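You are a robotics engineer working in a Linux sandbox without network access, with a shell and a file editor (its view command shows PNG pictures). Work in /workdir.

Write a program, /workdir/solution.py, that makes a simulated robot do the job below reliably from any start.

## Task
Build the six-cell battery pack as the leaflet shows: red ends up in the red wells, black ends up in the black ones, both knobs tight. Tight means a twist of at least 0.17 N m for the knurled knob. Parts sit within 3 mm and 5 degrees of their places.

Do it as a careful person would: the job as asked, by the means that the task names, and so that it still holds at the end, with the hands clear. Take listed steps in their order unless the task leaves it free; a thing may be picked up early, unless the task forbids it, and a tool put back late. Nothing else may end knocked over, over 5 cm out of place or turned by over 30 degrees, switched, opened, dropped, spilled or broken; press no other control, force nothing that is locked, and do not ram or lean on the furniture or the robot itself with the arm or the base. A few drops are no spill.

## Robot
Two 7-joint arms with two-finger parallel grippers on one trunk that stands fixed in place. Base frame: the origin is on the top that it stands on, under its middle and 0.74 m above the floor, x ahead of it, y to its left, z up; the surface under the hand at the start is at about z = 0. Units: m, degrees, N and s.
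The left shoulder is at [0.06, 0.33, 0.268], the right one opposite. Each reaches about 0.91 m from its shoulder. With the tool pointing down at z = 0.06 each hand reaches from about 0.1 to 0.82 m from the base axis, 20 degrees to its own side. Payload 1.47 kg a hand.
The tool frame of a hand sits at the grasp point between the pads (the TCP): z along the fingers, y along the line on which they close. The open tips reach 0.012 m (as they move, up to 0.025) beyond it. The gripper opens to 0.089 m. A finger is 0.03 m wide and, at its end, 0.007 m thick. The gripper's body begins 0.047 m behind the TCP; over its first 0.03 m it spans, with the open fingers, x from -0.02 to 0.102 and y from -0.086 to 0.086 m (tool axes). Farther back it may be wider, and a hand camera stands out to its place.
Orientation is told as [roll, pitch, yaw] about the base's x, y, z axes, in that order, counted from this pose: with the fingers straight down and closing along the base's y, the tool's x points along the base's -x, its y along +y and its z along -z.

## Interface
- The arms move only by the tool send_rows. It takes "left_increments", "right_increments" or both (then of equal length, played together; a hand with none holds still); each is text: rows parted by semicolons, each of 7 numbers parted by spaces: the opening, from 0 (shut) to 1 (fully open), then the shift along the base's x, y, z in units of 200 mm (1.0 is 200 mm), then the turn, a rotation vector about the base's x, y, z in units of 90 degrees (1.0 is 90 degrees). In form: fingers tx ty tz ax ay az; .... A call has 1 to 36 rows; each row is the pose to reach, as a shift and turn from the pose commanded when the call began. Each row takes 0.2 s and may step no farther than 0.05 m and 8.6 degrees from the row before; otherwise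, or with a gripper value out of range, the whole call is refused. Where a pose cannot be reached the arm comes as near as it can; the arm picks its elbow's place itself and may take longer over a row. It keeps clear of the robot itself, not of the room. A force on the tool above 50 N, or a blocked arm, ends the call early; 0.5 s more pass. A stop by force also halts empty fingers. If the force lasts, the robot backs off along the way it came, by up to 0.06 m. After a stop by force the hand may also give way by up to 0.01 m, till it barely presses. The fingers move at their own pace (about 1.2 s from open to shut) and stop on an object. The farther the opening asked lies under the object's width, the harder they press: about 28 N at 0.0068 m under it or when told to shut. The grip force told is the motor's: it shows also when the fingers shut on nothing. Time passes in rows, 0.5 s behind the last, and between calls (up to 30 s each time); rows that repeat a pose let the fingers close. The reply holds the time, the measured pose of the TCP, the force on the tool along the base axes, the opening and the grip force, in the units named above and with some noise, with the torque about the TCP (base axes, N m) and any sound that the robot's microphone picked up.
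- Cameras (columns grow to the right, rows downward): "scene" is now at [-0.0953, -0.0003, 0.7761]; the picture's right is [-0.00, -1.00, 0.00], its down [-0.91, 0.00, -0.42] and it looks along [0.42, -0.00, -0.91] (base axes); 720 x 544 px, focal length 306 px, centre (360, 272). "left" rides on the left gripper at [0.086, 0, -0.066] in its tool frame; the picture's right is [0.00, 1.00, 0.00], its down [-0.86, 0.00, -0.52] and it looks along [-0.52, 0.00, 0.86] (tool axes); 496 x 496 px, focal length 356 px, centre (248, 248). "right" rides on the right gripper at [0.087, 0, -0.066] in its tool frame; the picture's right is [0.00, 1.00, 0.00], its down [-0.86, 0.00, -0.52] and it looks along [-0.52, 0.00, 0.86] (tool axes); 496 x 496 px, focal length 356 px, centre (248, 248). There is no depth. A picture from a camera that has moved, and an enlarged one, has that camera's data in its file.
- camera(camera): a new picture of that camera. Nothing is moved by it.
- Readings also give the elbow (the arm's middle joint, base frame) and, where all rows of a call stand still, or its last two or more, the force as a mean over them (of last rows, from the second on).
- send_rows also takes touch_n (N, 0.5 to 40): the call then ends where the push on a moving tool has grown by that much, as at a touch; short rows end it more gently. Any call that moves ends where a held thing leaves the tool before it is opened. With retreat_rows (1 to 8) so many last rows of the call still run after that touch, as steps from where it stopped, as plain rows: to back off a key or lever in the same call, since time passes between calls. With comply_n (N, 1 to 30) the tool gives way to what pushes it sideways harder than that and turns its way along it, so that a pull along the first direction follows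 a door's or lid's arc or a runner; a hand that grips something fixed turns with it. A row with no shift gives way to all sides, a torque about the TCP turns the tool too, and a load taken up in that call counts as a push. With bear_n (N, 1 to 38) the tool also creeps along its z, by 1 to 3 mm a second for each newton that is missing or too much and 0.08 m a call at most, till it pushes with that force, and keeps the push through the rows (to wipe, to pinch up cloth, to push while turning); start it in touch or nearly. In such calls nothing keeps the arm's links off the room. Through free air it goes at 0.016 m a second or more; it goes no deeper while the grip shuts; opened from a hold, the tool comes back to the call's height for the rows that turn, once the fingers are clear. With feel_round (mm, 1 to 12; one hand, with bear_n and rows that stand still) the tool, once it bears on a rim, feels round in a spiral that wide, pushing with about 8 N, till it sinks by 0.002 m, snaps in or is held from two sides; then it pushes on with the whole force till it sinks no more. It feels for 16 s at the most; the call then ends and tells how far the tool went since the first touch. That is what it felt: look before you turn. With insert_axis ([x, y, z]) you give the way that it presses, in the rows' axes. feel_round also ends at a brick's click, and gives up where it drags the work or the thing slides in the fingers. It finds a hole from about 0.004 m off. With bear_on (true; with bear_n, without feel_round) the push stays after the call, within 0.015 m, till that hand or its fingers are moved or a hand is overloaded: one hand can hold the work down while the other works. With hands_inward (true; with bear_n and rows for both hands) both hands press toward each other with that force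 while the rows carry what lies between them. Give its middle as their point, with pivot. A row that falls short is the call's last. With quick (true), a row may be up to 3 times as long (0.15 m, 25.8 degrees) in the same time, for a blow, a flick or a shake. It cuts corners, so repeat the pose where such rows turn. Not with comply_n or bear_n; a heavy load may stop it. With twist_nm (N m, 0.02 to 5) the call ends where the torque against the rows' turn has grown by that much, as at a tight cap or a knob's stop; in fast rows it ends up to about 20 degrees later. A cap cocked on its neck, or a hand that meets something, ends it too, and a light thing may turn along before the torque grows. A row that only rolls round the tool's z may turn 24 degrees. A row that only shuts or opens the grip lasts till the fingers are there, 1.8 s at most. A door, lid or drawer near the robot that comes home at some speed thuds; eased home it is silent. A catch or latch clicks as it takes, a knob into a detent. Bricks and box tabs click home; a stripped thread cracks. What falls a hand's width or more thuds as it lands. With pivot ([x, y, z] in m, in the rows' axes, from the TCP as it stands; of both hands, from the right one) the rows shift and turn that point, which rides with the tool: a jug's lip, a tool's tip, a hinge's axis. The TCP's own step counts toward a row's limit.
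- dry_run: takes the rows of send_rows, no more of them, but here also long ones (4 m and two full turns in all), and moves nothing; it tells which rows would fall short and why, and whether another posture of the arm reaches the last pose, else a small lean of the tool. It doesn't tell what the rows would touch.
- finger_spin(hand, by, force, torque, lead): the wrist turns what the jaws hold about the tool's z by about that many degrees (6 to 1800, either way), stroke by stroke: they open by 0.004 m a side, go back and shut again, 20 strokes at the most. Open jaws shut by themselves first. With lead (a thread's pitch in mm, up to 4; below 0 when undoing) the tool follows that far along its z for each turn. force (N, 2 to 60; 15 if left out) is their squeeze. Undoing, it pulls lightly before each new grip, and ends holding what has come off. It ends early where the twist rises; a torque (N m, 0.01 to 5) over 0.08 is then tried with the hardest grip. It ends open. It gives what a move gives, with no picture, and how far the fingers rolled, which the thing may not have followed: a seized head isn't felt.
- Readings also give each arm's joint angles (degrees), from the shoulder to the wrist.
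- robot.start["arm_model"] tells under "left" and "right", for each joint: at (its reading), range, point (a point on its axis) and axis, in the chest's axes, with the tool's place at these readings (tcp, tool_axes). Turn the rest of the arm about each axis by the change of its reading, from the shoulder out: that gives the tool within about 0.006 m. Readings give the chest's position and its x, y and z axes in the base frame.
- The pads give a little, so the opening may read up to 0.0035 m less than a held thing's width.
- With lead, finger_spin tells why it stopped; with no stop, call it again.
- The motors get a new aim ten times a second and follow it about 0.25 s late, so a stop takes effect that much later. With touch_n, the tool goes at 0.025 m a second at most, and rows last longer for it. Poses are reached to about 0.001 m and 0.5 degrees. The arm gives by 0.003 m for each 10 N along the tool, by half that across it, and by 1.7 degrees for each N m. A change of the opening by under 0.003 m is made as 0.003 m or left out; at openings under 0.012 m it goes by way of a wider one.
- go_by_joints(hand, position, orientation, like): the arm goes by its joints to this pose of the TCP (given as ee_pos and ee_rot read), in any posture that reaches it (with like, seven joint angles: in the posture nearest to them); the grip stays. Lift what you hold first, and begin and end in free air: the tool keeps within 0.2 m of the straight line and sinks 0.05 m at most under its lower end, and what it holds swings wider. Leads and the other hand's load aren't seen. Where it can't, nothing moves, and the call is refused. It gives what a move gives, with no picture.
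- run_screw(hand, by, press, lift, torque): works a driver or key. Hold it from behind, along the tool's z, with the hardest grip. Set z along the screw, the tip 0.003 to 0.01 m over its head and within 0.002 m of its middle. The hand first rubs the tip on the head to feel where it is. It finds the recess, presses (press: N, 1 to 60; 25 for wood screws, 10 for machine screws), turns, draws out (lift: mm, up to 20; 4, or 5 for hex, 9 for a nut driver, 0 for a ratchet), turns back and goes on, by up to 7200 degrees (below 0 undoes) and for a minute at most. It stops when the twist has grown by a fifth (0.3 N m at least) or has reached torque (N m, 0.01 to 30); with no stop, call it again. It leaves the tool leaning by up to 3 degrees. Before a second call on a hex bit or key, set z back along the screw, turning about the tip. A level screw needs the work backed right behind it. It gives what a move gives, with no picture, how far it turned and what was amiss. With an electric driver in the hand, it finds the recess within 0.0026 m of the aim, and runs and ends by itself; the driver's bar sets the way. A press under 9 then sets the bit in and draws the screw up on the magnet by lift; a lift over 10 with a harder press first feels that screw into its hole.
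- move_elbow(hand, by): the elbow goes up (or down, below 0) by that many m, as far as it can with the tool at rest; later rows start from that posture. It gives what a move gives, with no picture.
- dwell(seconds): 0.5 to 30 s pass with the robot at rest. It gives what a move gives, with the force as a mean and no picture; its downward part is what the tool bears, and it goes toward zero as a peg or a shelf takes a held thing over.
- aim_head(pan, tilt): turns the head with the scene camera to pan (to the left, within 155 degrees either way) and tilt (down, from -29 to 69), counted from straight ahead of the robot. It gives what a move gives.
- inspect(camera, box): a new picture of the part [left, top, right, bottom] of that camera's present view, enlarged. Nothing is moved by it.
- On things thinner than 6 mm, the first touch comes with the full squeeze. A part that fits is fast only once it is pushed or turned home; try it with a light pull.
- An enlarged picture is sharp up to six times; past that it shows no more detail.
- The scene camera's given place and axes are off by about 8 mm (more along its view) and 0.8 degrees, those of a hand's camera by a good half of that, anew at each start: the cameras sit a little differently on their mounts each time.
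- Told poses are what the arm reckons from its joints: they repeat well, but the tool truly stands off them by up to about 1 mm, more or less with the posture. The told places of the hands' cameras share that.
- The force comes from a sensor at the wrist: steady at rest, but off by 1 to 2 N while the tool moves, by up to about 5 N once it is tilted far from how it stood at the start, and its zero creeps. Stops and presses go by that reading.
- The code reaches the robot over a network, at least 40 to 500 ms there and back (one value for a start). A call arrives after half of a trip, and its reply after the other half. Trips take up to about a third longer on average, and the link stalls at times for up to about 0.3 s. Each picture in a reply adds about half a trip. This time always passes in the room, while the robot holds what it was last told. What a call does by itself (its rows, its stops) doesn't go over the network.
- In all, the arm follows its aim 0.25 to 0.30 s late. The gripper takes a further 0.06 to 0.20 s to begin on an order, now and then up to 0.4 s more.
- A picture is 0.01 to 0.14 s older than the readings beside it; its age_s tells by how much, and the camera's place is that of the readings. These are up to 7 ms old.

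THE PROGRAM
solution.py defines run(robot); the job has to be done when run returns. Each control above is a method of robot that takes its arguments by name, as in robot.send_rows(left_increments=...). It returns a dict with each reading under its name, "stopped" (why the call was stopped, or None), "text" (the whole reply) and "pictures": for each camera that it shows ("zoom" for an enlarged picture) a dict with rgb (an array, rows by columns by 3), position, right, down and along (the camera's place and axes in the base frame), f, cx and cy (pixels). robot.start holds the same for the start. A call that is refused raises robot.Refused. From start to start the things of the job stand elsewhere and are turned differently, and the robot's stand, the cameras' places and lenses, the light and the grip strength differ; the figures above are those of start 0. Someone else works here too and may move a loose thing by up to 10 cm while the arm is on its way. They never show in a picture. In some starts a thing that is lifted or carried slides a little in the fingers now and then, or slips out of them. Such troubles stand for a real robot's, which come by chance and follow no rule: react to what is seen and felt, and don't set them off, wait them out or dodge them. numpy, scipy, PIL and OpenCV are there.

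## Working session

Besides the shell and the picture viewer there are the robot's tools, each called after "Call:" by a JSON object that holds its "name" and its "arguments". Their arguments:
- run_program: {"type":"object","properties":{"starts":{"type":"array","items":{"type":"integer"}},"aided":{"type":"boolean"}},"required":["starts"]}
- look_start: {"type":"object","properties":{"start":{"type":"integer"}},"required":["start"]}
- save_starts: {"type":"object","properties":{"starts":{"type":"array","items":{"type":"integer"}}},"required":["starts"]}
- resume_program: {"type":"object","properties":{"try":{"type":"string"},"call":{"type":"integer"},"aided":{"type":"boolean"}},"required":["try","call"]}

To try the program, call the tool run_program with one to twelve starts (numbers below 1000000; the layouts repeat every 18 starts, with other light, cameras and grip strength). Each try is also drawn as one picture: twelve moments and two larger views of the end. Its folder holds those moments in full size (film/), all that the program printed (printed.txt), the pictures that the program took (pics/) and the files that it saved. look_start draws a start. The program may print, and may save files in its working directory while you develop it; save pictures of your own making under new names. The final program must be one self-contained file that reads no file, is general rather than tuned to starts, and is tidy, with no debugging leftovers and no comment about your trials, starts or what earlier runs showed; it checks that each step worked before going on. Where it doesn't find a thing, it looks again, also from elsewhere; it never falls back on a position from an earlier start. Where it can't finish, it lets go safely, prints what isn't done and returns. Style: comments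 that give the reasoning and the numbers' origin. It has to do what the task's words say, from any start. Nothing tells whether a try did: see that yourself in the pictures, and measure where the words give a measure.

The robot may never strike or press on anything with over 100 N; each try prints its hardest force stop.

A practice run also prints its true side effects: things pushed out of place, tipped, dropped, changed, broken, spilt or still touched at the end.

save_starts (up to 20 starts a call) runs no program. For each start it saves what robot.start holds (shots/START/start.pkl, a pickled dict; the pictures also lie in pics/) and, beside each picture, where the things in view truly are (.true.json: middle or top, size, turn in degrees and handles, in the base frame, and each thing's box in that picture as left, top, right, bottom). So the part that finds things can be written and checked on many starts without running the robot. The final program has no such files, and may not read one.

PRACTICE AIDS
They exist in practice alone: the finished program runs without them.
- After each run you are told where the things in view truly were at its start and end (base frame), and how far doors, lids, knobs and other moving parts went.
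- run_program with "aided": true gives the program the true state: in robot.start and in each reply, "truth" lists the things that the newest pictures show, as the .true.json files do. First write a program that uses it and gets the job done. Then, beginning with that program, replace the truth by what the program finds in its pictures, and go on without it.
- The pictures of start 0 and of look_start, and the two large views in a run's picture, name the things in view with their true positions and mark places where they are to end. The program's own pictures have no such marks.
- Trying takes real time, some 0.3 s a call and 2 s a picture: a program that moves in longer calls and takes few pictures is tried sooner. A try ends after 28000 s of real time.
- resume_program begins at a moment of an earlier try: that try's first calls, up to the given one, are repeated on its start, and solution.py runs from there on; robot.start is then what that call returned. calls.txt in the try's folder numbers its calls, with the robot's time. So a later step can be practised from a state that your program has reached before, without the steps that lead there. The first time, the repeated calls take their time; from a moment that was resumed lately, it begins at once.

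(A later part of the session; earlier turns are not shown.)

```bash
cd /workdir && sed -n 1340,1760p solution.py
```

```text
    points = np.moveaxis(np.mgrid[-0.12:0.12:step, -0.12:0.12:step, step:0.13:step], 0, -1) + place * [1, 1, 0]
    votes = np.zeros((len(sightings), *points.shape[:3]))
    for vote, sighting in zip(votes, sightings):
        evidence = np.max([sighting.evidence[p.tint] for p in kind.shape if p.tint in (kind.shape[0].tint, "teal")], 0)
        uv = np.round(sighting.view.project(points)).astype(int)
        inside = sighting.view.inside(uv)
        vote[inside] = evidence[uv[inside][:, 1], uv[inside][:, 0]]
    density = gaussian_filter(1.0 * (votes.min(0) >= 0) * (votes.sum(0) > 1), kind.size / 6 / step, mode="constant")
    found = []
    while len(found) < 6 and density.max() > 0.01:
        near = points.reshape(-1, 3)[density.argmax()]
        density[np.linalg.norm(points - near, axis=-1) < kind.size / 3] = 0
        found.append(identify(kind, sightings, near, 0.01 + kind.size / 6, world))
    found = [part for part in found if part and world.is_new(part, 0.5)]
    return max(found, key=lambda part: part.score, default=None)


# ---------------------------------------------------------------- choosing grips

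LEAST_ROOM = 1.2 * MM  # what the arm's steps and a close look may be off by together


class Seat:
    """A part's place in the pack, in the carrier's axes."""

    def __init__(self, name, kind, xy, z, mouth, flip=False):
        self.name, self.kind = name, kind
        self.up = -1 if flip else 1  # which way the part's own z points when it is in
        self.pose = pose(turn(X, 180 * flip), (*xy, z * MM))
        self.mouth = mouth * MM      # how far above its seat the part first meets the pack
        yaws = range(0, 360, 15) if kind.round else (0,) if kind is COVER else (0, 180)
        self.ways = np.array([pose(turn(Z, yaw) @ self.pose[:3, :3], self.pose[:3, 3]) for yaw in yaws])
        self.part = None

    def holds(self, part, carrier):
        """Whether the part sits here, well within the task's 3 mm and 5 degrees."""
        misses = np.array([apart(part.pose, way) for way in carrier @ self.ways])
        degrees = angle(part.pose[:3, 2], self.up * Z) if self.kind.round else misses[:, 1].min()
        return part.kind is self.kind and misses[0, 0] < 2.5 * MM and degrees < 3.5


class Grip:
    """A way to take a part: the tool's pose in the part's axes, and how it comes in."""

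    def __init__(self, tool, width, cost, target=None):
        self.tool, self.width, self.cost = tool, width, cost
        self.target = target  # the part's pose where it is to be put; only its turn till a place is chosen
        self.hand = self.opening = self.way_out = None


def grips(part, up, square):
    """The grips worth trying on the part as it lies, each with a cost for how poorly it holds.

    In a square grip the fingers lie along the part's axis and come from the end that is to be on top.
    """
    kind, R = part.kind, part.pose[:3, :3]
    if kind.round:
        level = R.T @ np.cross(Z, R[:, 2]) if abs(R[2, 2]) < 0.999 else R.T @ X
        closings = [turn(Z, a) @ unit(level * [1, 1, 0]) for a in range(0, 360, 15)] + [Z, -Z]
    else:
        closings = [s * axis for axis, half in zip(np.eye(3), kind.half) if half < 0.03 for s in (1, -1)]
    out = []
    for closing in closings:
        c = R @ closing
        if abs(c[2]) > (0.72 if kind.plate else 0.6):  # a plate at 45 degrees has no flatter way
            continue
        # Where the pads can touch: a line along a round part, a square within its end, or a face less its edges.
        half, width = kind.half * (1 - np.abs(closing)), 2 * kind.half @ np.abs(closing)
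        if kind.round:
            half, width = (0.6 * half, width) if closing[2] else (kind.half * Z, 2 * kind.half[0])
        half = np.maximum(half - 0.7 * MM, 0)
        spacing = (1 if kind.round else 2) * MM
        touch = np.array(list(itertools.product(*(np.linspace(-h, h, 1 + int(2 * h / spacing)) for h in half))))
        if kind is BRIDGE:
            touch = touch[touch[:, 2] > -2.6 * MM]
        steepest = tool_axes(closing, -R[2])[:, 1]
        alongs = [turn(closing, lean) @ steepest for lean in range(-70, 71, 10)]
        if abs(closing[2]) < 0.5:
            alongs = [a for a in alongs if angle(a, -up * Z) > 3 and not square] + [-up * Z]
        elif square:
            continue
        for along in alongs:
            lean = angle(R @ along, -Z)
            if lean > 71:
                continue
            axes = tool_axes(along, closing)
            x, _, z = (touch @ axes).T
            step = max(4 * MM, np.ptp(x) / 8)
            # Held far from its middle, a part would turn in the fingers when it meets the pack.
            steps = int(min(np.ptp(x) / 2 + 8 * MM, (0 if kind.round else 30 * MM) if square else 1) / step)
            for u in step * np.arange(-steps, steps + 1):
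                under = np.abs(x - u) < 13 * MM
                for depth in np.array([5, 7, 9, 11, 14, 20]) * MM if under.any() else ():
                    tip = z[under].min() + depth
                    held = under & (z < tip - 1.3 * MM)
                    length = np.hypot(np.ptp(x[held]), np.ptp(z[held]))
                    if length > 4 * MM:
                        cost = 12 * MM / min(length, 25 * MM) + 5 * MM / depth + abs(u) / (25 * MM) + lean / 40
                        tool = pose(axes, axes @ (u, 0, tip - tip_reach(width)))
                        out.append(Grip(tool, width, cost + 2 * abs(c[2])))
    return sorted(out, key=lambda grip: grip.cost)


def tightness(room):
    """A cost that grows as the room shrinks."""
    return np.where(room < LEAST_ROOM, np.inf, 4 * MM / np.clip(room, LEAST_ROOM, 12 * MM))


def way_clear(tools, width, part):
    """For each tool pose, the shift up in the fingers' own plane after which they clear the part by 10 mm."""
    ups = unit(Z - tools[:, 2:3, 1] * tools[:, :3, 1])
    tips = block((-16 * MM, -width / 2, 0), (16 * MM, width / 2, tip_reach(width)))
    lowest = np.einsum("nij,kj,ni->nk", tools[:, :3, :3], tips, ups).min(1) + (tools[:, :3, 3] * ups).sum(1)
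    return ups * ((apply(part.pose, part.kind.points) @ ups.T).max(0) - lowest + 10 * MM)[:, None]


def takeable(candidates, part, hands, world):
    """Those of the grips that a hand can get to, with the costs of getting there added."""
    others, out = world.without(part).solids(), []
    for width in {grip.width for grip in candidates}:
        group = [grip for grip in candidates if grip.width == width]
        tools = part.pose @ np.array([grip.tool for grip in group])
        ways = way_clear(tools, width, part)
        cost, openings = np.full(len(group), np.inf), np.zeros(len(group))
        todo = np.flatnonzero(gripper(width - 2 * MM).room(tools, others, 2 * MM) > LEAST_ROOM)
        for gap, extra in ((6 * MM, 0), (3 * MM, 0.7)):
            opened, room = gripper(width + 2 * gap), np.zeros(len(group))
            room[todo] = 12 * MM
            for share in (0, 0.4, 1, 2):
                free = np.flatnonzero(room > LEAST_ROOM)
                on_way = tools[free]
                on_way[:, :3, 3] += share * ways[free]
                room[free] = np.minimum(room[free], opened.room(on_way, others))
                if share < 1:
                    room[free[opened.room(on_way, [part.solid()], 2 * MM) < 1.5 * MM]] = 0
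            better = tightness(room) + extra < cost
            cost[better], openings[better] = tightness(room)[better] + extra, width + 2 * gap
            todo = todo[cost[todo] > 1]
        # The hand takes a last look before it comes down; from beyond the pack it may see nothing of the part.
        hovers = tools.copy()
        hovers[:, :3, 3] += ways
        hidden = world.hidden(part, hovers)
        cost += np.where(hidden > 0.9, np.inf, 3 * hidden)
        free = np.flatnonzero(np.isfinite(cost))
        for hand in hands if len(free) else ():
            for k, strain in zip(free, hand.strain(tools[free], world)[0]):
                if np.isfinite(strain):
                    grip = copy.copy(group[k])
                    grip.hand, grip.opening, grip.way_out = hand, openings[k], ways[k]
                    grip.cost += cost[k] + strain
                    out.append(grip)
    return sorted(out, key=lambda grip: grip.cost)


def release_height(kind, tools, width, solids):
    """How far short of its seat each tool pose has to stop so that the opening fingers touch nothing, and its room."""
    short, room, todo = np.zeros(len(tools)), np.zeros(len(tools)), np.arange(len(tools))
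    # Only a cell is guided deep enough (22 mm) to be let slide the rest of the way.
    for height in np.arange(0, 15 if kind is CELL else 1, 2) * MM:
        raised = tools[todo]
        raised[:, 2, 3] += height
        short[todo], room[todo] = height, gripper(width - 2 * MM, width + LET_GO).room(raised, solids)
        todo = todo[room[todo] < 1.5 * MM]
    return short, room


def straight_in(part, seat, hands, world):
    """Grips with which the part can go from where it lies into its seat, the best first."""
    taken, targets = takeable(grips(part, seat.up, True), part, hands, world), world.carrier @ seat.ways
    for hand, width in {(grip.hand, grip.width) for grip in taken}:
        group = [grip for grip in taken if grip.hand is hand and grip.width == width]
        tools = np.concatenate([targets @ grip.tool for grip in group])
        _, first, same = np.unique(tools.round(4).reshape(-1, 16) + 0.0, axis=0, return_index=True, return_inverse=True)
        tools = tools[first]
        short, room = release_height(part.kind, tools, width, world.without(part).solids())
        strain, q = hand.strain(tools, world)
        cost = tightness(room) + short / (10 * MM) + strain
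        if part.kind is KNOB:  # its thread is to be started in one turn of the wrist
            cost += np.maximum(0, 250 - hand.chain.wind(q[:, 6])) / 40
        # The camera sees most of the pack from one of its ends.
        cost += np.abs(tools[:, :3, 0] @ world.carrier[:3, 1]) / 2
        for grip, costs in zip(group, cost[same.reshape(len(group), -1)]):
            grip.cost, grip.target = grip.cost + costs.min(), targets[costs.argmin()]
    # An easy plan costs 3 to 8; one that costs twice that is better split in two by way of the board.
    return sorted((grip for grip in taken if grip.cost < 16), key=lambda grip: grip.cost)


def rest_poses(kind, grip, top):
    """Ways to set down a part held with that tool pose: its own direction `top` up, or so nearly that it settles.

    Gives the cost and the part's turn for each. A bridge or a knob rights itself from 50 degrees, so 24 is safe.
    """
    tool, on_face = grip.tool, abs(top[2]) > 0.9
    slack = (0,) if kind is CELL and on_face else (0, 12, 24) if on_face or kind is CELL else (0, 8)
    # The cover is too wide for a grip that would turn it over in two steps. Held by its upper end, it can be let tip
    # over from much steeper, and passes between the fingers as it does.
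    if kind is COVER and on_face and -tool[0, 3] * np.sign(tool[0, 2]) > 25 * MM:
        slack += (40, 50, 60)
    fingers, out = gripper(grip.width, grip.width + 2 * LET_GO), []
    for off in slack:
        lean = angle(top, -tool[:3, 2])
        if lean - off < 71 and (off == 0 or lean > off):
            R = swing(turn(np.cross(top, -tool[:3, 2]) + 1e-9, off) @ top, Z)
            room = (fingers.points @ (R[2] @ tool[:3, :3]) - fingers.wants).min() + R[2] @ tool[:3, 3] + kind.depth(R)
            out.append((float(tightness(room)) + (lean - off) / 40 + off / 16, R))
    return [option for option in out if np.isfinite(option[0])]


def free_spots(kind, R, grip, world):
    """Places and headings on the board at which to set the part down, turned by R: costs and poses, the best first."""
    spots = apply(world.board, [(x, y, BOARD - DECK) for x in np.arange(-0.28, 0.29, 0.02)
                                for y in np.arange(-0.06, 0.125, 0.02)])
    solids = world.solids()
    edge = np.minimum(0.31 - np.abs(apply(inv(world.board), spots)[:, 0]), apply(inv(world.board), spots)[:, 1] + 0.09)
    # Room all round lets the part settle and be taken again from any side.
    around = np.min([thing.distance(spots + 0.006 * Z) for thing in solids[2:]] + [edge + 0.008], 0)
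    around -= kind.half[0] if kind is CELL and abs(R[2, 2]) > 0.9 else kind.size / 2
    best = np.argsort(-around)[:40]
    best = best[around[best] > (-0.02 if kind.plate else 0.006)]
    if not len(best):
        return []
    let_go = pose(R, kind.depth(R) * Z)
    lying = kind.settled(let_go)
    places = np.array([pose(turn(Z, yaw), spots[k]) @ pose(None, lying[:3, 3] * [-1, -1, 0])
                       for k in best for yaw in range(0, 360, 30)])
    targets = places @ let_go
    tools = targets @ grip.tool
    strain, q = grip.hand.strain(tools, world)
    # With its elbow folded by 160 degrees the arm begins to meet its own shoulder.
    cost = np.repeat(0.025 / np.clip(around[best], 0.005, 0.04), 12) + strain + np.maximum(0, q[:, 3] - 150) / 4
    if kind is COVER:  # lying along the board, it leaves room for a hand that leans far over to turn it
        cost += 6 * np.abs(targets[:, :3, 0] @ world.board[:3, 1])
    for place in world.staged:  # a part that has to be set down again is better off elsewhere
        cost += 2 * (np.linalg.norm(targets[:, :3, 3] - place, axis=1) < 0.03)
    free = np.flatnonzero(np.isfinite(cost))
    # Things may stand a few millimetres off where the head's camera saw them.
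    room = np.min([gripper(grip.width, grip.width + 2 * LET_GO).room(tools[free], solids[2:], 0.02)]
                  + [bulk(kind).room(places[free] @ T, solids[2:], 0.02) for T in (let_go, lying)], 0)
    cost[free] += tightness(room - 5 * MM) * 2
    return [(cost[k], targets[k]) for k in np.argsort(cost) if np.isfinite(cost[k])]


def turnings(part, up, way):
    """Grips for setting the part down, the best first: right way up (way 1), on its side (0) or upside down (-1)."""
    kind, out = part.kind, []
    for grip in grips(part, up, False):
        top, along = way * up * Z, grip.tool[:3, 2]
        if way == 0:
            axis = unit(along * [1, 1, 0] + 1e-9 * X) if kind.round else Y if kind.plate else X
            # A plate would stand on its edge for good; leaning by 33 degrees, it sinks onto its face when let go.
            top = unit(0.65 * up * kind.plate * Z - axis * np.sign(along @ axis + 1e-9))
        if abs(top @ grip.tool[:3, 1]) < (0.6 if kind.plate else 0.5):
            out += [Grip(grip.tool, grip.width, grip.cost + cost, R) for cost, R in rest_poses(kind, grip, top)]
    return sorted(out, key=lambda grip: grip.cost)


def leads_on(kind, target, seat, hands, world):
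    """Whether a part that is set down at the target can be taken from there into its seat, or turned further."""
    lying = kind.settled(target)
    R = squared(lying[:3, :3])
    part, way = Part(kind, pose(R, (*lying[:2, 3], BOARD + kind.depth(R)))), round(seat.up * R[2, 2])
    if way == 1:
        return bool(straight_in(part, seat, hands, world))
    options = [grip for better in range(way + 1, 2) for grip in turnings(part, seat.up, better)]
    return bool(takeable(options[::len(options) // 600 + 1], part, hands, world))


def by_way_of_board(part, seat, hands, world, daring):
    """Yields grips with which the part can be set down on the board nearer to the way it goes in."""
    kind, world = part.kind, world.without(part)
    # Right way up if a grip allows it; else onto its side; else just to a place with more room.
    for way in (1, 0, -1) if seat.up * part.pose[2, 2] < -0.5 else (1, 0):
        options, dead_ends = turnings(part, seat.up, way), []
        for first in range(0, len(options), 300):
            plans, tried = [], []
            for grip in takeable(options[first:first + 300], part, hands, world.without(part, daring)):
                # Grips that differ only in depth would find the same places.
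                axes = grip.target @ grip.tool[:3, :3]
                if len(tried) < 8 and not any(hand is grip.hand and np.abs(axes[2] - row).max() < 0.1
                                              for hand, row in tried):
                    tried.append((grip.hand, axes[2]))
                    plans += [(grip.cost + cost, grip, T) for cost, T in free_spots(kind, grip.target, grip, world)]
            offered = []
            for cost, grip, target in sorted(plans, key=lambda plan: plan[0]):
                if grip in offered or len(dead_ends) > 20 or alike(target[None], [plan.target for plan in dead_ends]):
                    continue
                plan = copy.copy(grip)
                plan.cost, plan.target = cost, target
                if leads_on(kind, target, seat, hands, world):
                    offered.append(grip)
                    yield plan
                else:
                    dead_ends.append(plan)
        yield from dead_ends


def push_starts(part, way):
    """Yields poses from which the shut fingers can push the part that way, how far off it they are, and a cost.

    They push with their flat side. Leaning in their own plane, they dip one corner of their tips into narrow gaps.
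    """
    points, aside = apply(part.pose, bulk(part.kind).points), np.cross(Z, way)
    low, top = points[:, 2].min(), points[:, 2].max()
    ahead, beside = ((points - part.middle) @ axis for axis in (way, aside))
    starts = []
    for offset in np.array([0, -10, 10]) * MM:
        # A finger is 32 mm wide, and its knuckle stands 14 mm off the shut fingers' middle.
        back, met = (ahead[np.abs(beside - offset) < width].min(initial=0) for width in (25 * MM, 5 * MM))
        starts += [(part.middle + offset * aside + (back - 17 * MM) * way, height, lean, met - back + 10 * MM)
                   for height in np.array([4, 8, 15]) * MM for lean in (-33, -20, 0, 20, 40)
                   if low + height < top - 5 * MM]
    if part.kind is GRID and part.tilt < 10:  # a corner fits 6 mm deep into its holes
        starts += [(apply(part.pose, (*well, 0)), 8 * MM, 40, 3 * MM) for well in WELLS]
    for (at, height, lean, gap), side in itertools.product(starts, (90, -90)):
        R = upright(heading(way) + side) @ turn(Y, lean)
        corner = (-15.75 * MM * np.sign(lean), 0, tip_reach(0))
        yield pose(R, (*at[:2], low + height) - R @ corner), gap, (abs((at - part.middle) @ aside) + height) / (8 * MM)


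def pushes(part, hands, world):
    """Ways to push the part 25 mm toward where it can be taken, the best first: a hand, its pose and its shift."""
    world, points = world.without(part, daring=True), apply(part.pose, bulk(part.kind).points)
    others, some_grips, options = world.solids(), grips(part, 1, False)[::7], []
    for way in ring(1, 0, n=12) if not world.over_pack(part.middle) else ():
        gaps = np.array([[thing.distance(points + by * MM * way).min() for thing in others] for by in (0, 8, 16, 25)])
        blocked = (gaps < np.minimum(gaps[0], 4 * MM) - MM).any()
        if blocked or world.floor(part.middle + 40 * MM * way) != world.floor(part.middle):
            continue
        tools, travel, cost = map(np.array, zip(*push_starts(part, way)))
        slides = (travel + 25 * MM)[:, None] * way
        cost += tightness(np.min([gripper(0).room([shifted(T, share * by) for T, by in zip(tools, slides)], others)
                                  for share in (0, 0.5, 1)], 0))
        if np.isfinite(cost).any():
            # What counts is how many good grips there are afterwards; failing any, how much room.
            after = takeable(some_grips, Part(part.kind, shifted(part.pose, 25 * MM * way)), hands, world)
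            cost += (10 * MM / (np.maximum(gaps[-1], 0) + 10 * MM)).sum()
            cost -= way @ unit(world.carrier[:3, 3] - part.middle) / 2  # both arms work best round the pack
            cost -= np.log(0.001 + sum(grip.cost ** -2 for grip in after))
            for hand in hands:
                options += zip(cost + hand.strain(tools, world)[0], itertools.repeat(hand), tools, slides)
    return [push for cost, *push in sorted(options, key=lambda option: option[0]) if np.isfinite(cost)]


# ---------------------------------------------------------------- moving about and looking

class Station:
    """The robot at its table: both hands, the head's camera, and what they have found."""

    def __init__(self, robot):
        self.readings = dict(robot.start)
        self.hands = [Hand(robot, side, self.readings) for side in ("left", "right")]
        self.world = None
        self.head_mount, self.head_white = np.eye(4), np.zeros(2)

    # -- moving

    def park(self, hand):
        def away():
            return apart(hand.pose, hand.rest)[0] > 0.02

        # Rows would only wind up an arm whose wrist has flipped over.
        if away() and hand.read("joint angles")[5] > 0:
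            with contextlib.suppress(OutOfReach):
                self.travel(hand, hand.rest)
        if away():
            hand.go_to_rest()
        elif hand.askew > 15:
            with contextlib.suppress(Trouble):
                hand.go_to_rest()

    def make_way(self, hand):
        """Parks the other hand, and this one too if its arm has to be straightened."""
        for other in self.hands:
            if other is not hand or hand.askew > 50 and not hand.load:
                self.park(other)

    def course(self, hand, start, joints, goal, openings, load):
        """Poses up, across and down to the goal, no higher than it takes for fingers and load to clear everything."""
        height = hand.rest[2, 3]
        if self.world is not None:
            # The robot keeps clear of itself, and going higher would not help with that.
            solids = [thing for thing in self.world.solids() if thing not in (self.world.mast, *self.world.feet)]
            bodies = [(gripper(*(round(o, 2) for o in openings)), np.eye(4))]
            bodies += [(bulk(load.kind), load.pose)] if load else []
            # Someone may stand a cell anywhere meanwhile: stay over a standing cell's top in any case.
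            sag = min((apply(at, cloud.points) @ T[2, :3]).min() for cloud, at in bodies for T in (start, goal))
            for level in np.arange(BOARD + 82 * MM - sag, height, 0.015):
                up, across, down = hand.route(start, joints, goal, level)
                if all(cloud.room(np.array(across) @ at, solids).min() > 10 * MM for cloud, at in bodies):
                    return up, across, down
        return hand.route(start, joints, goal, height)

    def rehearse(self, hand, opening, legs):
        """Has the robot try the legs, each a goal and a load, without moving; returns the first goal out of reach."""
        poses, joints = [hand.pose], hand.read("joint angles")
        for goal, load in legs:
            up, across, down = self.course(hand, poses[-1], joints, goal, [opening], load)
            # A dry run takes 36 rows, but long ones.
            poses += up[-1:] + across[::-(len(across) // 12 + 1)][::-1] + down[::-(len(down) // 4 + 1)][::-1]
            if not hand.reaches(poses[1:]):
                return goal
            joints = hand.chain.solve(goal)[0][0]
        return None

    def travel(self, hand, goal):
        if goal is not hand.rest:
            self.make_way(hand)
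        for _ in range(2):
            up, across, down = self.course(hand, hand.pose, hand.read("joint angles"), goal,
                                           [hand.opening, hand.asked], hand.load)
            # Near the table the hand feels its way, which is slower.
            high = [T for T in down if T[2, 3] > CRUISE - MM and not hand.load]
            stop = hand.cruise(up + across + high)
            if stop or goal is hand.rest or hand.sag < 0.09:
                stop = stop or hand.cruise(down[len(high):], touch_n=5)
                if stop:
                    raise Trouble(f"the {hand.side} arm was stopped on its way: {stop}")
                return
            # The arm picks its elbow's place itself; swung this far out, it would bring the forearm down on things.
            hand.go_to_rest()
        hand.missed.append(goal)
```

```bash
cd /workdir && sed -n 1760,2100p solution.py
```

```text
        hand.missed.append(goal)
        raise OutOfReach(f"the {hand.side} elbow swings out")

    # -- looking

    def head_look(self, point=None, span=0.4):
        """A picture of the head's camera, enlarged round the point if one is given."""
        call = self.hands[0].call
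        if point is None:
            view = self.head = View(call("camera", camera="scene")["pictures"]["scene"], self.head_mount)
        else:
            box = zoom_box(self.head, point, span)
            view = View(call("inspect", camera="scene", box=box)["pictures"]["zoom"], self.head_mount)
        view.white = self.head_white
        return view

    def vantage(self, part, span, hands, seen_from):
        """The hand and the pose for a clear look at the part, from another side than the earlier ones."""
        world = self.world
        poses = np.array([over(part.middle, yaw, slant, height) for yaw in range(0, 360, 30)
                          for slant in (15, 34) for height in (CRUISE, CRUISE + 0.06, CRUISE + 0.13)])
        eyes = (poses @ CAMERA)[:, :3, 3]
        distance = np.linalg.norm(eyes - part.middle, axis=1)
        cost = 8 * distance + 40 * np.maximum(0, span - 1.39 * distance)  # a picture spans 1.39 times its distance
        cost += 8 * world.hidden(part, poses)
        cost += [sum(max(0, 40 - angle(eye - part.middle, e - part.middle)) / 6 for e in seen_from) for eye in eyes]
        cost[gripper(OPEN).room(poses, world.solids()) < 10 * MM] = np.inf
        options = []
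        for hand in hands:
            strain, q = hand.strain(poses, world)
            total = cost + strain + np.abs(q - hand.read("joint angles")).max(1) / 120
            options.append((total.min(), hand, poses[total.argmin()]))
        least, hand, goal = min(options, key=lambda option: option[0])
        if np.isinf(least):
            raise Trouble(f"no hand can look at the {part.kind.name}")
        return hand, goal

    def find_kit(self):
        """Finds the kit with the head's camera; returns the carrier's pose as that camera tells it."""
        for hand in self.hands:
            self.park(hand)
        for pan in (None, 0, 30, -30):
            if pan is not None:
                self.hands[0].call("aim_head", pan=pan, tilt=62)
            board = find_board(self.head_look())
            if board is not None:
                carrier, score = find_carrier(self.head_look(board[:3, 3], 0.25), levelled(board, DECK))
                if score > 0.6:
                    self.world = World(levelled(carrier, DECK), [hand.chain.shoulder for hand in self.hands])
                    return carrier
        raise Trouble("the kit's board and carrier were not found")

    def true_hand(self, hand, first):
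        """Finds how the hand's camera sits on its mount, from its own fingers and the carrier."""
        world, carrier_views, finger_views = self.world, [], []
        outward = heading(world.carrier[:3, 3] - hand.chain.shoulder)
        for yaw, height in ((80, 0.16), (0, 0.21), (-80, 0.16)):
            self.travel(hand, over(world.carrier[:3, 3], outward + yaw * hand.out, 28, height))
            carrier_views.append(hand.look(world.carrier[:3, 3], 0.17))
        # Over the light table the black fingers stand out best.
        self.park(hand)
        for opening, span in ((40 * MM, 0.1), (OPEN, 0.2)):
            hand.fingers(opening)
            view = hand.look(hand.pose[:3, 3], span)
            view.fingers = []
            finger_views.append((view, finger_shape(hand.opening)))
        tries = [true_camera(pose(None, z * Z), world.carrier, finger_views, [], (9, 6, 4, 2.5, 1.5))
                 for z in (-9 * MM, 0, 9 * MM)]
        mount = max(tries, key=lambda t: t[2])[0]
        carrier_views[1].pose = carrier_views[1].told @ mount
        # The head's camera, not yet trued, may be 40 mm off.
        carrier = find_carrier(carrier_views[1], world.carrier, 3)[0]
        mount, carrier, score = true_camera(mount, carrier, finger_views, carrier_views, (5, 3, 2, 1.2, 0.8))
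        if first:
            world.board = world.carrier = levelled(carrier, DECK)
            self.red_wells = red_wells(carrier_views[1], carrier)
        if score < 0.72:  # one well off, four of the six still fit
            raise Trouble(f"the {hand.side} camera could not be trued")
        # Each arm's reckoning is off by a millimetre or so: count both from where the carrier stands.
        hand.mount, hand.white = mount, white_of(carrier_views[1], carrier)
        hand.bias = hand.bias + world.carrier[:3, 3] - carrier[:3, 3]
        hand.offset[:3] += world.carrier[:3, 3] - carrier[:3, 3]

    def true_head(self, carrier):
        """Sets the head's camera right: it showed the carrier at that pose, and the hands measured the true one."""
        board = self.world.board
        views = [self.head_look(apply(carrier, (x, 0.03, 0))) for x in (-0.17, 0.17)]
        # The board's long edges tell the camera's aim better than the small carrier does.
        seen, score = fit(BOARD_SHAPE + CARRIER, carrier, views, (8, 5, 3, 2, 1.5), (0.02, 0.02, 0.02, 1, 1, 2), 5)
        if score < 0.7:
            seen = carrier
        self.head_white = white_of(views[0], seen)
        self.head.pose = board @ inv(seen) @ self.head.pose
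        self.head_mount = inv(self.head.told) @ self.head.pose

    def survey(self, span=0.44):
        """Finds the loose parts afresh with the head's camera, the arms out of its way."""
        for hand in self.hands:
            self.park(hand)
        world, known = self.world, self.world.loose
        world.loose = [part for part in known if world.over_pack(part.middle)]  # too hidden to find again
        depth = world.board[0, 3] + 0.14  # from the robot to the leaflets
        views = [self.head_look(np.append(depth / 2 + 0.03, apply(world.board, (x, 0, -0.02))[1:]), depth)
                 for x in (0, -0.27, 0.27, -0.54, 0.54) if abs(x) < span]
        for kind, view in itertools.product(KINDS, views):
            spot(kind, view, world, span)
        # A part that is lacking now may just be hidden from the head.
        for part in known:
            if len(world.all(part.kind)) < part.kind.count and world.is_new(part, span):
                world.loose.append(part)

    def look_round(self, part, span, count=2):
        """Pictures of the part from different sides, by the hand that sees it best."""
        hands, views = self.hands, []
        for _ in range(count):
            hand, goal = self.vantage(part, span, hands, [view.eye for view in views])
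            hands, hand.asked = [hand], OPEN
            self.travel(hand, goal)
            views.append(hand.look(part.middle, span))
        return views

    def rummage(self, kind, place):
        """Looks from three sides for a part that is not yet known, within 0.12 m of the place."""
        world = self.world
        views = self.look_round(Part(kind, pose(None, (*place[:2], DECK))), 0.4, 3)
        part = seek(kind, [Sighting(view, world) for view in views], place, world)
        if part:
            world.loose.append(part)

    def search(self, kind):
        """Looks for a lacking part: with the head, with a hand where one was lost and all over, then farther out."""
        world = self.world
        places = apply(world.board, [(x, y, 0) for x in (0, -0.2, 0.2, -0.4, 0.4) for y in (0.08, -0.1)])
        looks = [functools.partial(self.rummage, kind, place) for place in (*world.missing[kind][:-3:-1], *places)]
        for look in (self.survey, *looks, functools.partial(self.survey, 0.8)):
            with contextlib.suppress(Trouble):
                look()
            if any(part.kind is kind for part in world.loose):
                return

    def examine(self, part):
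        """Measures a part from two sides with a hand's camera; looks over its neighbours too."""
        world, views = self.world, self.look_round(part, max(0.15, part.kind.size + 0.06))
        found = identify(part.kind, [Sighting(view, world, part) for view in views], part.middle, 0.018, world, part)
        if part in world.loose:
            world.loose.remove(part)
        if found is None:
            world.missing[part.kind].append(part.middle)
            raise Trouble(f"the {part.kind.name} is not where it was seen")
        world.loose.append(found)
        for other in world.loose[:-1]:
            if all(view.inside(view.project(other.middle), 40) for view in views):
                better = identify(other.kind, [Sighting(view, world, other) for view in views], other.middle, 0.012,
                                  world, other)
                other.pose = (better or other).pose
        return found


def over(point, yaw, slant, height):
    """The upright tool pose at that height from which the camera sees the point `slant` degrees off plumb."""
    R = upright(yaw)
    back = (height - CAMERA[2, 3] - point[2]) * np.tan(np.radians(slant)) - CAMERA[0, 3]
    return pose(R, (*(point + back * R[:, 0])[:2], height))


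# ---------------------------------------------------------------- taking and putting

CREEP = 0.005  # m/s: the arm stops 0.25 s late and gives 0.3 mm per N, so a touch at this speed ends 4 N harder
# Offsets at which a part that does not go in is tried again, the nearest first: mm along x and y, and degrees.
SEARCH = sorted(itertools.product(range(-2, 3), range(-2, 3), (0, -0.5, 0.5)),
                key=lambda s: np.hypot(s[0], s[1]) + 2.4 * abs(s[2]))
TIGHT, TIGHT_ENOUGH = 0.25, 0.2  # N m: the task asks for 0.17, and the wrist's sensor is off by a few hundredths
LEAD = 0.8 * MM  # M5
ON_PACK = (4, 3, 2, 1), (0.5 * MM, 0.5 * MM, 5 * MM, 2, 2, 2)  # for confirm(): wells and studs fix all but the height


class Handler(Station):
    """Takes parts, measures them in the fingers, and puts them down."""

    def __init__(self, robot):
        super().__init__(robot)
        self.pushed = []  # where a part lay, and which way it was pushed

    def confirm(self, hand, part, reaches, firm):
        """The part where one more picture shows it, close to where it should be; None if it is not there."""
        view = hand.look(part.middle, part.kind.size + 0.05)
        view.blockers = self.world.blockers(part, part.middle)
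        T, score = fit(part.kind.shape, part.pose, [view], reaches, firm)
        return Part(part.kind, T, score) if score > THERE else None

    def pick(self, part, grip):
        hand, kind = grip.hand, part.kind
        hand.asked = grip.opening
        self.travel(hand, shifted(part.pose @ grip.tool, grip.way_out))
        # A last look from here: the part may have been moved, and the arm errs here as it will at the grip.
        lean = 1e-3 if np.abs(part.pose[2, :3]).max() > 0.9999 else 1
        seen = self.confirm(hand, part, (3, 2, 1.2, 0.8), (3 * MM, 3 * MM, 0.3 * MM, lean, lean, 2))
        if seen is None or apart(seen.pose, part.pose)[0] > 4 * MM:
            raise Trouble(f"the {kind.name} has moved")
        goal = seen.pose @ grip.tool
        hand.settle(shifted(goal, grip.way_out))
        hover = hand.pose
        if not hand.feel(-grip.way_out, 0.015, 3.5):
            hand.settle(goal, tip_reach(grip.width) * Z, 0.02)
            hand.fingers(0)
        # The pads give by up to 3.5 mm.
        if hand.asked or not -4.5 * MM < hand.opening - grip.width < 2 * MM:
            hand.fingers(grip.opening)
            hand.go(hover, 0.04)
            hand.missed.append(goal)
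            raise Trouble(f"the fingers did not close on the {kind.name}")
        self.world.loose.remove(part)
        # Closing has drawn the part to the middle and squared it to the pads.
        held = inv(hand.pose) @ seen.pose
        R = swing(held[:3, :3] @ grip.tool[:3, 1], Y) @ held[:3, :3]
        hand.load, hand.width = Part(kind, pose(R, held[:3, 3] * [1, 0, 1])), grip.width
        hand.shift(np.linalg.norm(grip.way_out) * Z)  # straight up, as it may hang on a post
        self.weigh_up(hand)

    def weigh_up(self, hand):
        """Measures where the held part sits in the fingers, and whether it has slid since the last look."""
        load = hand.load
        view = hand.look(apply(hand.pose, load.middle), load.kind.size + 0.04).seen_from_tool()
        # The pads fix the part along their y, and about their x and z; it can only slide between them.
        T, score = fit(load.kind.shape, load.pose, [view], (1.5, 1, 0.7), (0.7 * MM, 0.2 * MM, 0.3 * MM, 0.3, 0.7, 0.3))
        tries = [fit(load.kind.shape, shifted(load.pose, view.down * by * MM), [view], (4, 3, 2, 1.2, 0.7),
                     (1.5 * MM, 0.2 * MM, 3 * MM, 0.3, 6, 0.3)) for by in (0, 4, 8)]
        slid, better = max(tries, key=lambda t: t[1])
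        least = THERE
        if better > score + 0.1:
            T, score, least = slid, better, SURE
        if score < least or not hand.holds():
            raise Trouble(f"the {load.kind.name} does not sit in the fingers as it should")
        load.pose = T

    def let_go(self, hand, gap):
        """Opens the fingers by that much and draws them clear; returns the part, which is then a loose one."""
        part = Part(hand.load.kind, hand.pose @ hand.load.pose)
        hand.fingers(hand.width + gap)
        hand.load = None
        self.world.loose.append(part)
        hand.shift(way_clear(hand.pose[None], hand.width, part)[0], 0.03)
        return part

    def carry(self, hand, target, height):
        """Brings the held part to that height over the target, and sees how it sits in the fingers there."""
        self.travel(hand, shifted(target @ inv(hand.load.pose), height * Z))
        self.weigh_up(hand)

    def set_down(self, hand, target):
        """Lowers the held part at the target till it touches the board, and leaves it there."""
        self.carry(hand, target, 15 * MM)
        hand.settle(shifted(target @ inv(hand.load.pose), 15 * MM * Z))
        hand.feel(-20 * MM * Z, CREEP, 2.5)
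        part = self.let_go(hand, 2 * LET_GO)
        part.pose = part.kind.settled(part.pose)

    def put_aside(self, hand):
        """Gets rid of the held part after a trouble, when it may hang from the fingers otherwise than is thought."""
        held = Part(hand.load.kind, hand.pose @ hand.load.pose)
        if not self.world.on_stud(held):  # there its thread may have taken, and it would lift the pack
            grip, R = Grip(inv(hand.load.pose), hand.width, 0), held.pose[:3, :3]
            grip.hand = hand
            spots = free_spots(held.kind, squared(R), grip, self.world) or free_spots(held.kind, R, grip, self.world)
            if not spots:
                raise Trouble(f"there is no room to set the {held.kind.name} down")
            goal, high = spots[0][1] @ grip.tool, CRUISE + 0.06  # room for a plate that hangs by its end
            hand.rise(high)
            self.travel(hand, pose(goal[:3, :3], (*goal[:2, 3], high)))
            hand.feel((goal[2, 3] - 5 * MM - high) * Z, CREEP, 2.5)
        self.let_go(hand, 2 * LET_GO)

    def sight_pack(self, hand):
        """The carrier's pose as this arm, in this posture, reckons it."""
        world = self.world
        view = hand.look(world.carrier[:3, 3] + (world.top - DECK) / 2 * Z, 0.17)
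        view.blockers = world.blockers(CARRIER, world.carrier[:3, 3]) + view.held
        T, score = fit(CARRIER, world.carrier, [view], (2.5, 1.5, 1, 0.7), (2 * MM, 2 * MM, 0.3 * MM, 0.01, 0.01, 1))
        return T if score > SURE else world.carrier

    def line_up(self, hand, seat, target):
        """Brings the held part to 3 mm over the mouth of its seat; returns the tool's pose with the part seated."""
        world, kind, load = self.world, seat.kind, hand.load
        entry = max(seat.mouth, world.top - target[2, 3] + kind.half[2] if kind is CELL else 0)
        end = -seat.up * kind.half[2] * Z  # the end that goes in first
        self.carry(hand, target, entry + 10 * MM)
        if entry > seat.mouth + 10 * MM:  # it passes between other cells, 4 mm from each
            hand.settle(shifted(target @ inv(load.pose), (entry + 5 * MM) * Z), apply(load.pose, end))
            if hand.feel((seat.mouth + 3 * MM - entry) * Z, 0.02, 3.5):
                raise Trouble(f"the {kind.name} met something above its place")
            self.weigh_up(hand)
        goal = self.sight_pack(hand) @ inv(world.carrier) @ target @ inv(load.pose)
        hand.settle(shifted(goal, (seat.mouth + 3 * MM) * Z), apply(load.pose, end), 0.02)
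        return goal

    def insert(self, hand, seat, target):
        """Lowers the held part into its seat, as far as the fingers have room; feels for the way where it catches."""
        goal = self.line_up(hand, seat, target)
        short = release_height(seat.kind, (target @ inv(hand.load.pose))[None], hand.width, self.world.solids())[0][0]
        first, free = hand.pose, hand.force
        at, untried = SEARCH[0], [s for s in SEARCH[1:] if not (seat.kind.round and s[2])]
        for _ in range(24):
            hand.feel((goal[2, 3] + (short or -3 * MM) - hand.pose[2, 3]) * Z, CREEP)
            if hand.pose[2, 3] - goal[2, 3] < short + min(2.5 * MM, seat.mouth / 2):
                return
            # Press with about 6 N: a chamfer then leads the part in, or at least tells which way to go.
            hand.shift(-2 * MM * Z, CREEP)
            push = hand.force - free
            if push[2] > 2.5:
                hint = (*np.add(at[:2], np.round(unit(push[:2]))), at[2])
                at = untried.pop(untried.index(hint) if np.hypot(*push[:2]) > 0.8 and hint in untried else 0)
                hand.shift(4 * MM * Z, 0.02)
                hand.go(pose(turn(Z, at[2]) @ first[:3, :3], (*first[:2, 3] + np.array(at[:2]) * MM, hand.pose[2, 3])))
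        raise Trouble(f"the {seat.kind.name} does not go in")

    def start_thread(self, hand, seat, target):
        """Sets the held knob on its stud and turns it till a light pull shows that the thread has taken."""
        self.line_up(hand, seat, target)
        first = hand.pose
        for at in [s for s in SEARCH if not s[2]][:9]:
            hand.settle(shifted(first, np.array(at) * MM), speed=0.02)
            above, free = hand.pose, hand.force
            if not hand.feel(-8 * MM * Z, CREEP):
                raise Trouble("the knob missed its stud")
            hand.shift(-1 * MM * Z, CREEP)
            angles = np.arange(7, min(300, hand.chain.wind(hand.read("joint angles")[6]) - 15), 7)
            turns = [hand.load.pose @ pose(turn(Z, -a)) @ inv(hand.load.pose) for a in angles]
            if hand.play([hand.pose @ T for T in turns]):
                raise Trouble("the knob jams on its stud")
            # Each millimetre pulls with about 3 N more; twice that would lift the pack's end.
            for _ in range(5):
                hand.shift(MM * Z, CREEP)
                if free[2] - hand.force[2] > 2:
                    hand.shift(-MM * Z, CREEP)
                    return
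            hand.play([above @ T for T in turns[::-1]])
        raise Trouble("the knob's thread does not take")

    def screw_on(self, hand, seat, target):
        """Screws the held knob onto its stud; returns it as a loose part, still to be checked."""
        self.start_thread(hand, seat, target)
```

```bash
cd /workdir && sed -n 2100,2373p solution.py
```

```text
        self.start_thread(hand, seat, target)
        knob, hand.load = Part(KNOB, hand.pose @ hand.load.pose), None
        self.world.loose.append(knob)
        self.run_down(hand, knob.middle)
        hand.shift(20 * MM * Z)
        return knob

    def run_down(self, hand, axis):
        """Spins the knob between the fingers till it is tight; `axis` is a point on its stud."""
        slips = []
        for _ in range(10):  # it has six turns to go
            stop = hand.call("finger_spin", hand=hand.side, by=720, force=20, torque=TIGHT, lead=LEAD / MM)["stopped"]
            hand.asked = hand.opening
            if stop:
                # Weak fingers slip round the knob before TIGHT is reached; the reply tells at what twist.
                slips += [float(twist) for twist in re.findall(r"about (\d+\.\d+) N m", stop)]
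                if "rose to the torque" in stop or len(slips) > 1 and max(slips) >= TIGHT_ENOUGH:
                    return
                if not 0 < len(slips) < 3:
                    raise Trouble(f"the knob could not be turned: {stop}")
            # The strokes leave the tool leaning by a degree or so.
            hand.settle(pose(upright(heading(hand.pose[:3, 0])), (*axis[:2], hand.pose[2, 3])), speed=0.02)
        raise Trouble("the knob does not get tight")

    def tighten(self, knob):
        """Takes a knob that is already on its stud and runs it down."""
        world = self.world
        plans = takeable(grips(knob, 1, True), knob, self.hands, world)
        if not plans:
            raise Trouble("the knob on the stud cannot be reached")
        grip = plans[0]
        hand, hand.asked = grip.hand, grip.opening
        self.travel(hand, shifted(knob.pose @ grip.tool, grip.way_out))
        seen = self.confirm(hand, knob, *ON_PACK)
        if seen is None:
            raise Trouble("the knob is not on its stud")
        hand.settle(shifted(levelled(seen.pose, seen.middle[2]) @ grip.tool, grip.way_out))
        if hand.feel(-grip.way_out, 0.015, 3.5):
            raise Trouble("a finger met something beside the knob")
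        self.run_down(hand, seen.middle)
        hand.shift(grip.way_out)

    def nudge(self, part):
        """Pushes a part that the fingers cannot get round; a push that did not move it is not tried twice."""
        for hand, tool, slide in pushes(part, self.hands, self.world)[:150]:
            push = np.append(part.middle, 20 * MM * unit(slide))
            if any(np.linalg.norm(push - done) < 8 * MM for done in self.pushed) or alike(tool[None], hand.missed):
                continue
            self.make_way(hand)
            if self.rehearse(hand, 0, [(tool, None), (shifted(tool, slide), None)]) is None:
                break
            hand.missed.append(tool)
        else:
            self.pushed.clear()
            raise Trouble(f"the {part.kind.name} cannot be taken where it lies")
        self.pushed.append(push)
        hand.asked = 0
        self.travel(hand, shifted(tool, 20 * MM * Z))
        hand.settle(shifted(tool, 20 * MM * Z))
        if not hand.feel(-20 * MM * Z, CREEP):
            hand.feel(slide, 0.01, 10)
            hand.shift(-3 * MM * unit(slide))
        hand.shift(25 * MM * Z)
        self.survey()


# ---------------------------------------------------------------- the job

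class Job(Handler):
    """Builds the pack step by step, checks each part, and starts afresh from a look after any trouble."""

    def __init__(self, robot):
        super().__init__(robot)
        self.steps = []
        self.tight = False
        self.in_work = None  # the part last chosen
        self.vexing = []     # places where a part gave trouble; others are tried first

    def leaflet(self):
        """The leaflet's steps in its order, each a list of seats. Heights in mm over the carrier's top face."""
        cells = [[Seat(f"the cell in well {k + 1}", CELL, WELLS[k], 13, 22, flip=not red)
                  for k in range(6) if self.red_wells[k] == red] for red in (True, False)]
        return cells + [[Seat("the grid", GRID, (0, 0), 44.5, 38)],
                        [Seat(f"bridge {k + 1}", BRIDGE, ((k - 1) * PITCH, 0), 54.5, 3) for k in range(3)],
                        [Seat("the cover", COVER, (0, 0), 65.5, 15)],
                        [Seat(f"knob {k + 1}", KNOB, POSTS[k], 77, 5) for k in range(2)]]

    def choose(self, seat):
        """The loose part to see to next: one on or by the pack, else the one that lies most as the seat wants it."""
        world = self.world
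        if not any(part.kind is seat.kind for part in world.loose):
            self.search(seat.kind)
        parts = [part for part in world.loose if part.kind is seat.kind]
        if not parts:
            raise NotFound(f"no {seat.kind.name} was found")
        return max(parts, key=lambda part: 9 * world.over_pack(part.middle, 0.03) + seat.up * part.pose[2, 2]
                   - 0.5 * sum(np.linalg.norm(part.middle - place) < 0.02 for place in self.vexing))

    def in_reach(self, plans, part):
        """The first of the planned grips that the robot itself says it can carry out."""
        known = {hand: len(hand.missed) for hand in self.hands}
        for grip in plans:
            hand, stops = grip.hand, np.array([part.pose @ grip.tool, grip.target @ grip.tool])
            if not alike(stops, hand.missed[known[hand]:]).any():
                self.make_way(hand)
                miss = self.rehearse(hand, grip.opening, zip(stops, (None, Part(part.kind, inv(grip.tool)))))
                if miss is None:
                    hand.tried.append(stops[0])
                    return grip
                hand.missed.append(miss)
        return None

    def accept(self, part, seats):
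        """Counts the part as built in if it sits in one of the seats."""
        for seat in seats:
            if seat.holds(part, self.world.carrier):
                self.world.loose.remove(part)
                self.world.built.append(part)
                self.world.staged.clear()
                seat.part = part
                for hand in self.hands:
                    hand.missed, hand.tried = [], []
                return True
        return False

    def advance(self, seats):
        """Moves one part: into the first of these empty seats, or to where it can be taken for that."""
        world, seat = self.world, seats[0]
        self.in_work = self.choose(seat)
        part = self.examine(self.in_work)
        if self.accept(part, seats):
            return
        if world.on_stud(part):
            self.tighten(part)
            return
        grip = self.in_reach(straight_in(part, seat, self.hands, world), part)
        if grip is None:
            self.stage(part, seat)
            return
        hand = grip.hand
        self.pick(part, grip)
        hand.tried.append(grip.target @ grip.tool)
        if seat.kind is KNOB:
            part = self.screw_on(hand, seat, grip.target)
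        else:
            self.insert(hand, seat, grip.target)
            part = self.let_go(hand, LET_GO)
        part.pose = grip.target
        seen = self.confirm(hand, part, *ON_PACK)
        if seen:
            part.pose = seen.pose
            self.accept(part, seats)

    def stage(self, part, seat):
        """Sets a part that cannot go straight in down on the board, better turned or with more room round it."""
        # As a last resort the hand feels its way down close to an arm's foot, or where a leaflet may stand.
        plans = (by_way_of_board(part, seat, self.hands, self.world, daring) for daring in (False, True))
        grip = self.in_reach(itertools.chain.from_iterable(plans), part)
        if grip is None:
            # What an arm reaches depends on the posture it comes from, so next time every grip gets a new chance.
            for hand in self.hands:
                hand.missed.clear()
            self.nudge(part)
            return
        self.pick(part, grip)
        self.world.staged.append(grip.target[:3, 3])
        self.set_down(grip.hand, grip.target)

    def review(self, seats):
        """Looks at the pack from two sides; a part that is not in its seat counts as a loose one again."""
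        world = self.world
        views = self.look_round(Part(GRID, shifted(world.carrier, (world.top - DECK) * Z)), 0.17)
        for seat in [seat for seat in seats if seat.part]:
            part = seat.part
            for view in views:
                view.blockers = world.blockers(part, part.middle)
            part.pose, score = fit(part.kind.shape, part.pose, views, (3, 2, 1.5, 1), (3 * MM,) * 3 + (3,) * 3)
            if score < SURE or not seat.holds(part, world.carrier):
                world.built.remove(part)
                world.loose.append(part)
                seat.part = None

    def free_hands(self):
        """Sets down what a hand still holds."""
        for hand in self.hands:
            if hand.holds():
                try:
                    self.put_aside(hand)
                except OutOfReach:
                    self.park(hand)
                    self.put_aside(hand)
            hand.load = None

    def recover(self):
        """Frees the hands after a trouble, looks for what has fallen, and looks over the table again."""
        if self.in_work:
            self.vexing.append(self.in_work.middle)
        fallen = [(hand.load.kind, hand.pose[:3, 3]) for hand in self.hands if hand.load and not hand.holds()]
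        self.free_hands()
        for kind, place in fallen:
            self.world.missing[kind].append(place)
            self.rummage(kind, place)
        self.survey()

    def do_step(self, step):
        # A part may take a push, two turns by way of the board and its insertion; the rest is for troubles.
        upset, tries = False, 6 * len(step) + 16
        self.survey()
        while tries > 0:
            tries -= 1
            seats = [seat for seat in step if seat.part is None]
            try:
                if upset:
                    self.recover()
                    upset = False
                if seats:
                    self.advance(seats)
                    continue
                self.review(step)
                if all(seat.part for seat in step):
                    return
            except (Trouble, ValueError) as trouble:  # the latter from a fit to a picture that shows too little
                print(f"Trying again: {trouble}.")
                upset = True
                if isinstance(trouble, NotFound):  # the whole table has been searched
                    tries -= 7
        raise Trouble(f"a {step[0].kind.name} could not be put in")

    def build(self):
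        carrier = retry(self.find_kit)
        for hand in self.hands:
            retry(self.true_hand, hand, hand is self.hands[0])
        retry(self.true_head, carrier)
        self.steps = self.leaflet()
        for step in self.steps:
            self.do_step(step)
        # Tightening one knob takes load off the other, so each is tried once more.
        for seat in self.steps[-1]:
            retry(self.tighten, seat.part)
        self.tight = True

    def finish(self):
        """Leaves the hands empty and clear, and tells what is not done."""
        for action in (self.free_hands, *(functools.partial(self.park, hand) for hand in self.hands)):
            try:
                retry(action)
            except Trouble as trouble:
                print(f"While clearing the hands: {trouble}.")
        missing = [seat.name for step in self.steps for seat in step if seat.part is None]
        if self.tight and not missing:
            print("The pack is built and both knobs are tight.")
        elif self.steps:
            print("Not done:", ", ".join(missing) or "the last check of the knobs")
        else:
            print("Not done: the whole pack")


def retry(action, *arguments):
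    """Tries the action up to three times."""
    for _ in range(2):
        try:
            return action(*arguments)
        except Trouble as trouble:
            print(f"Trying again: {trouble}.")
    return action(*arguments)


def run(robot):
    job = Job(robot)
    try:
        job.build()
    except (Trouble, ValueError) as trouble:
        print(f"Stopped: {trouble}.")
    job.finish()
```

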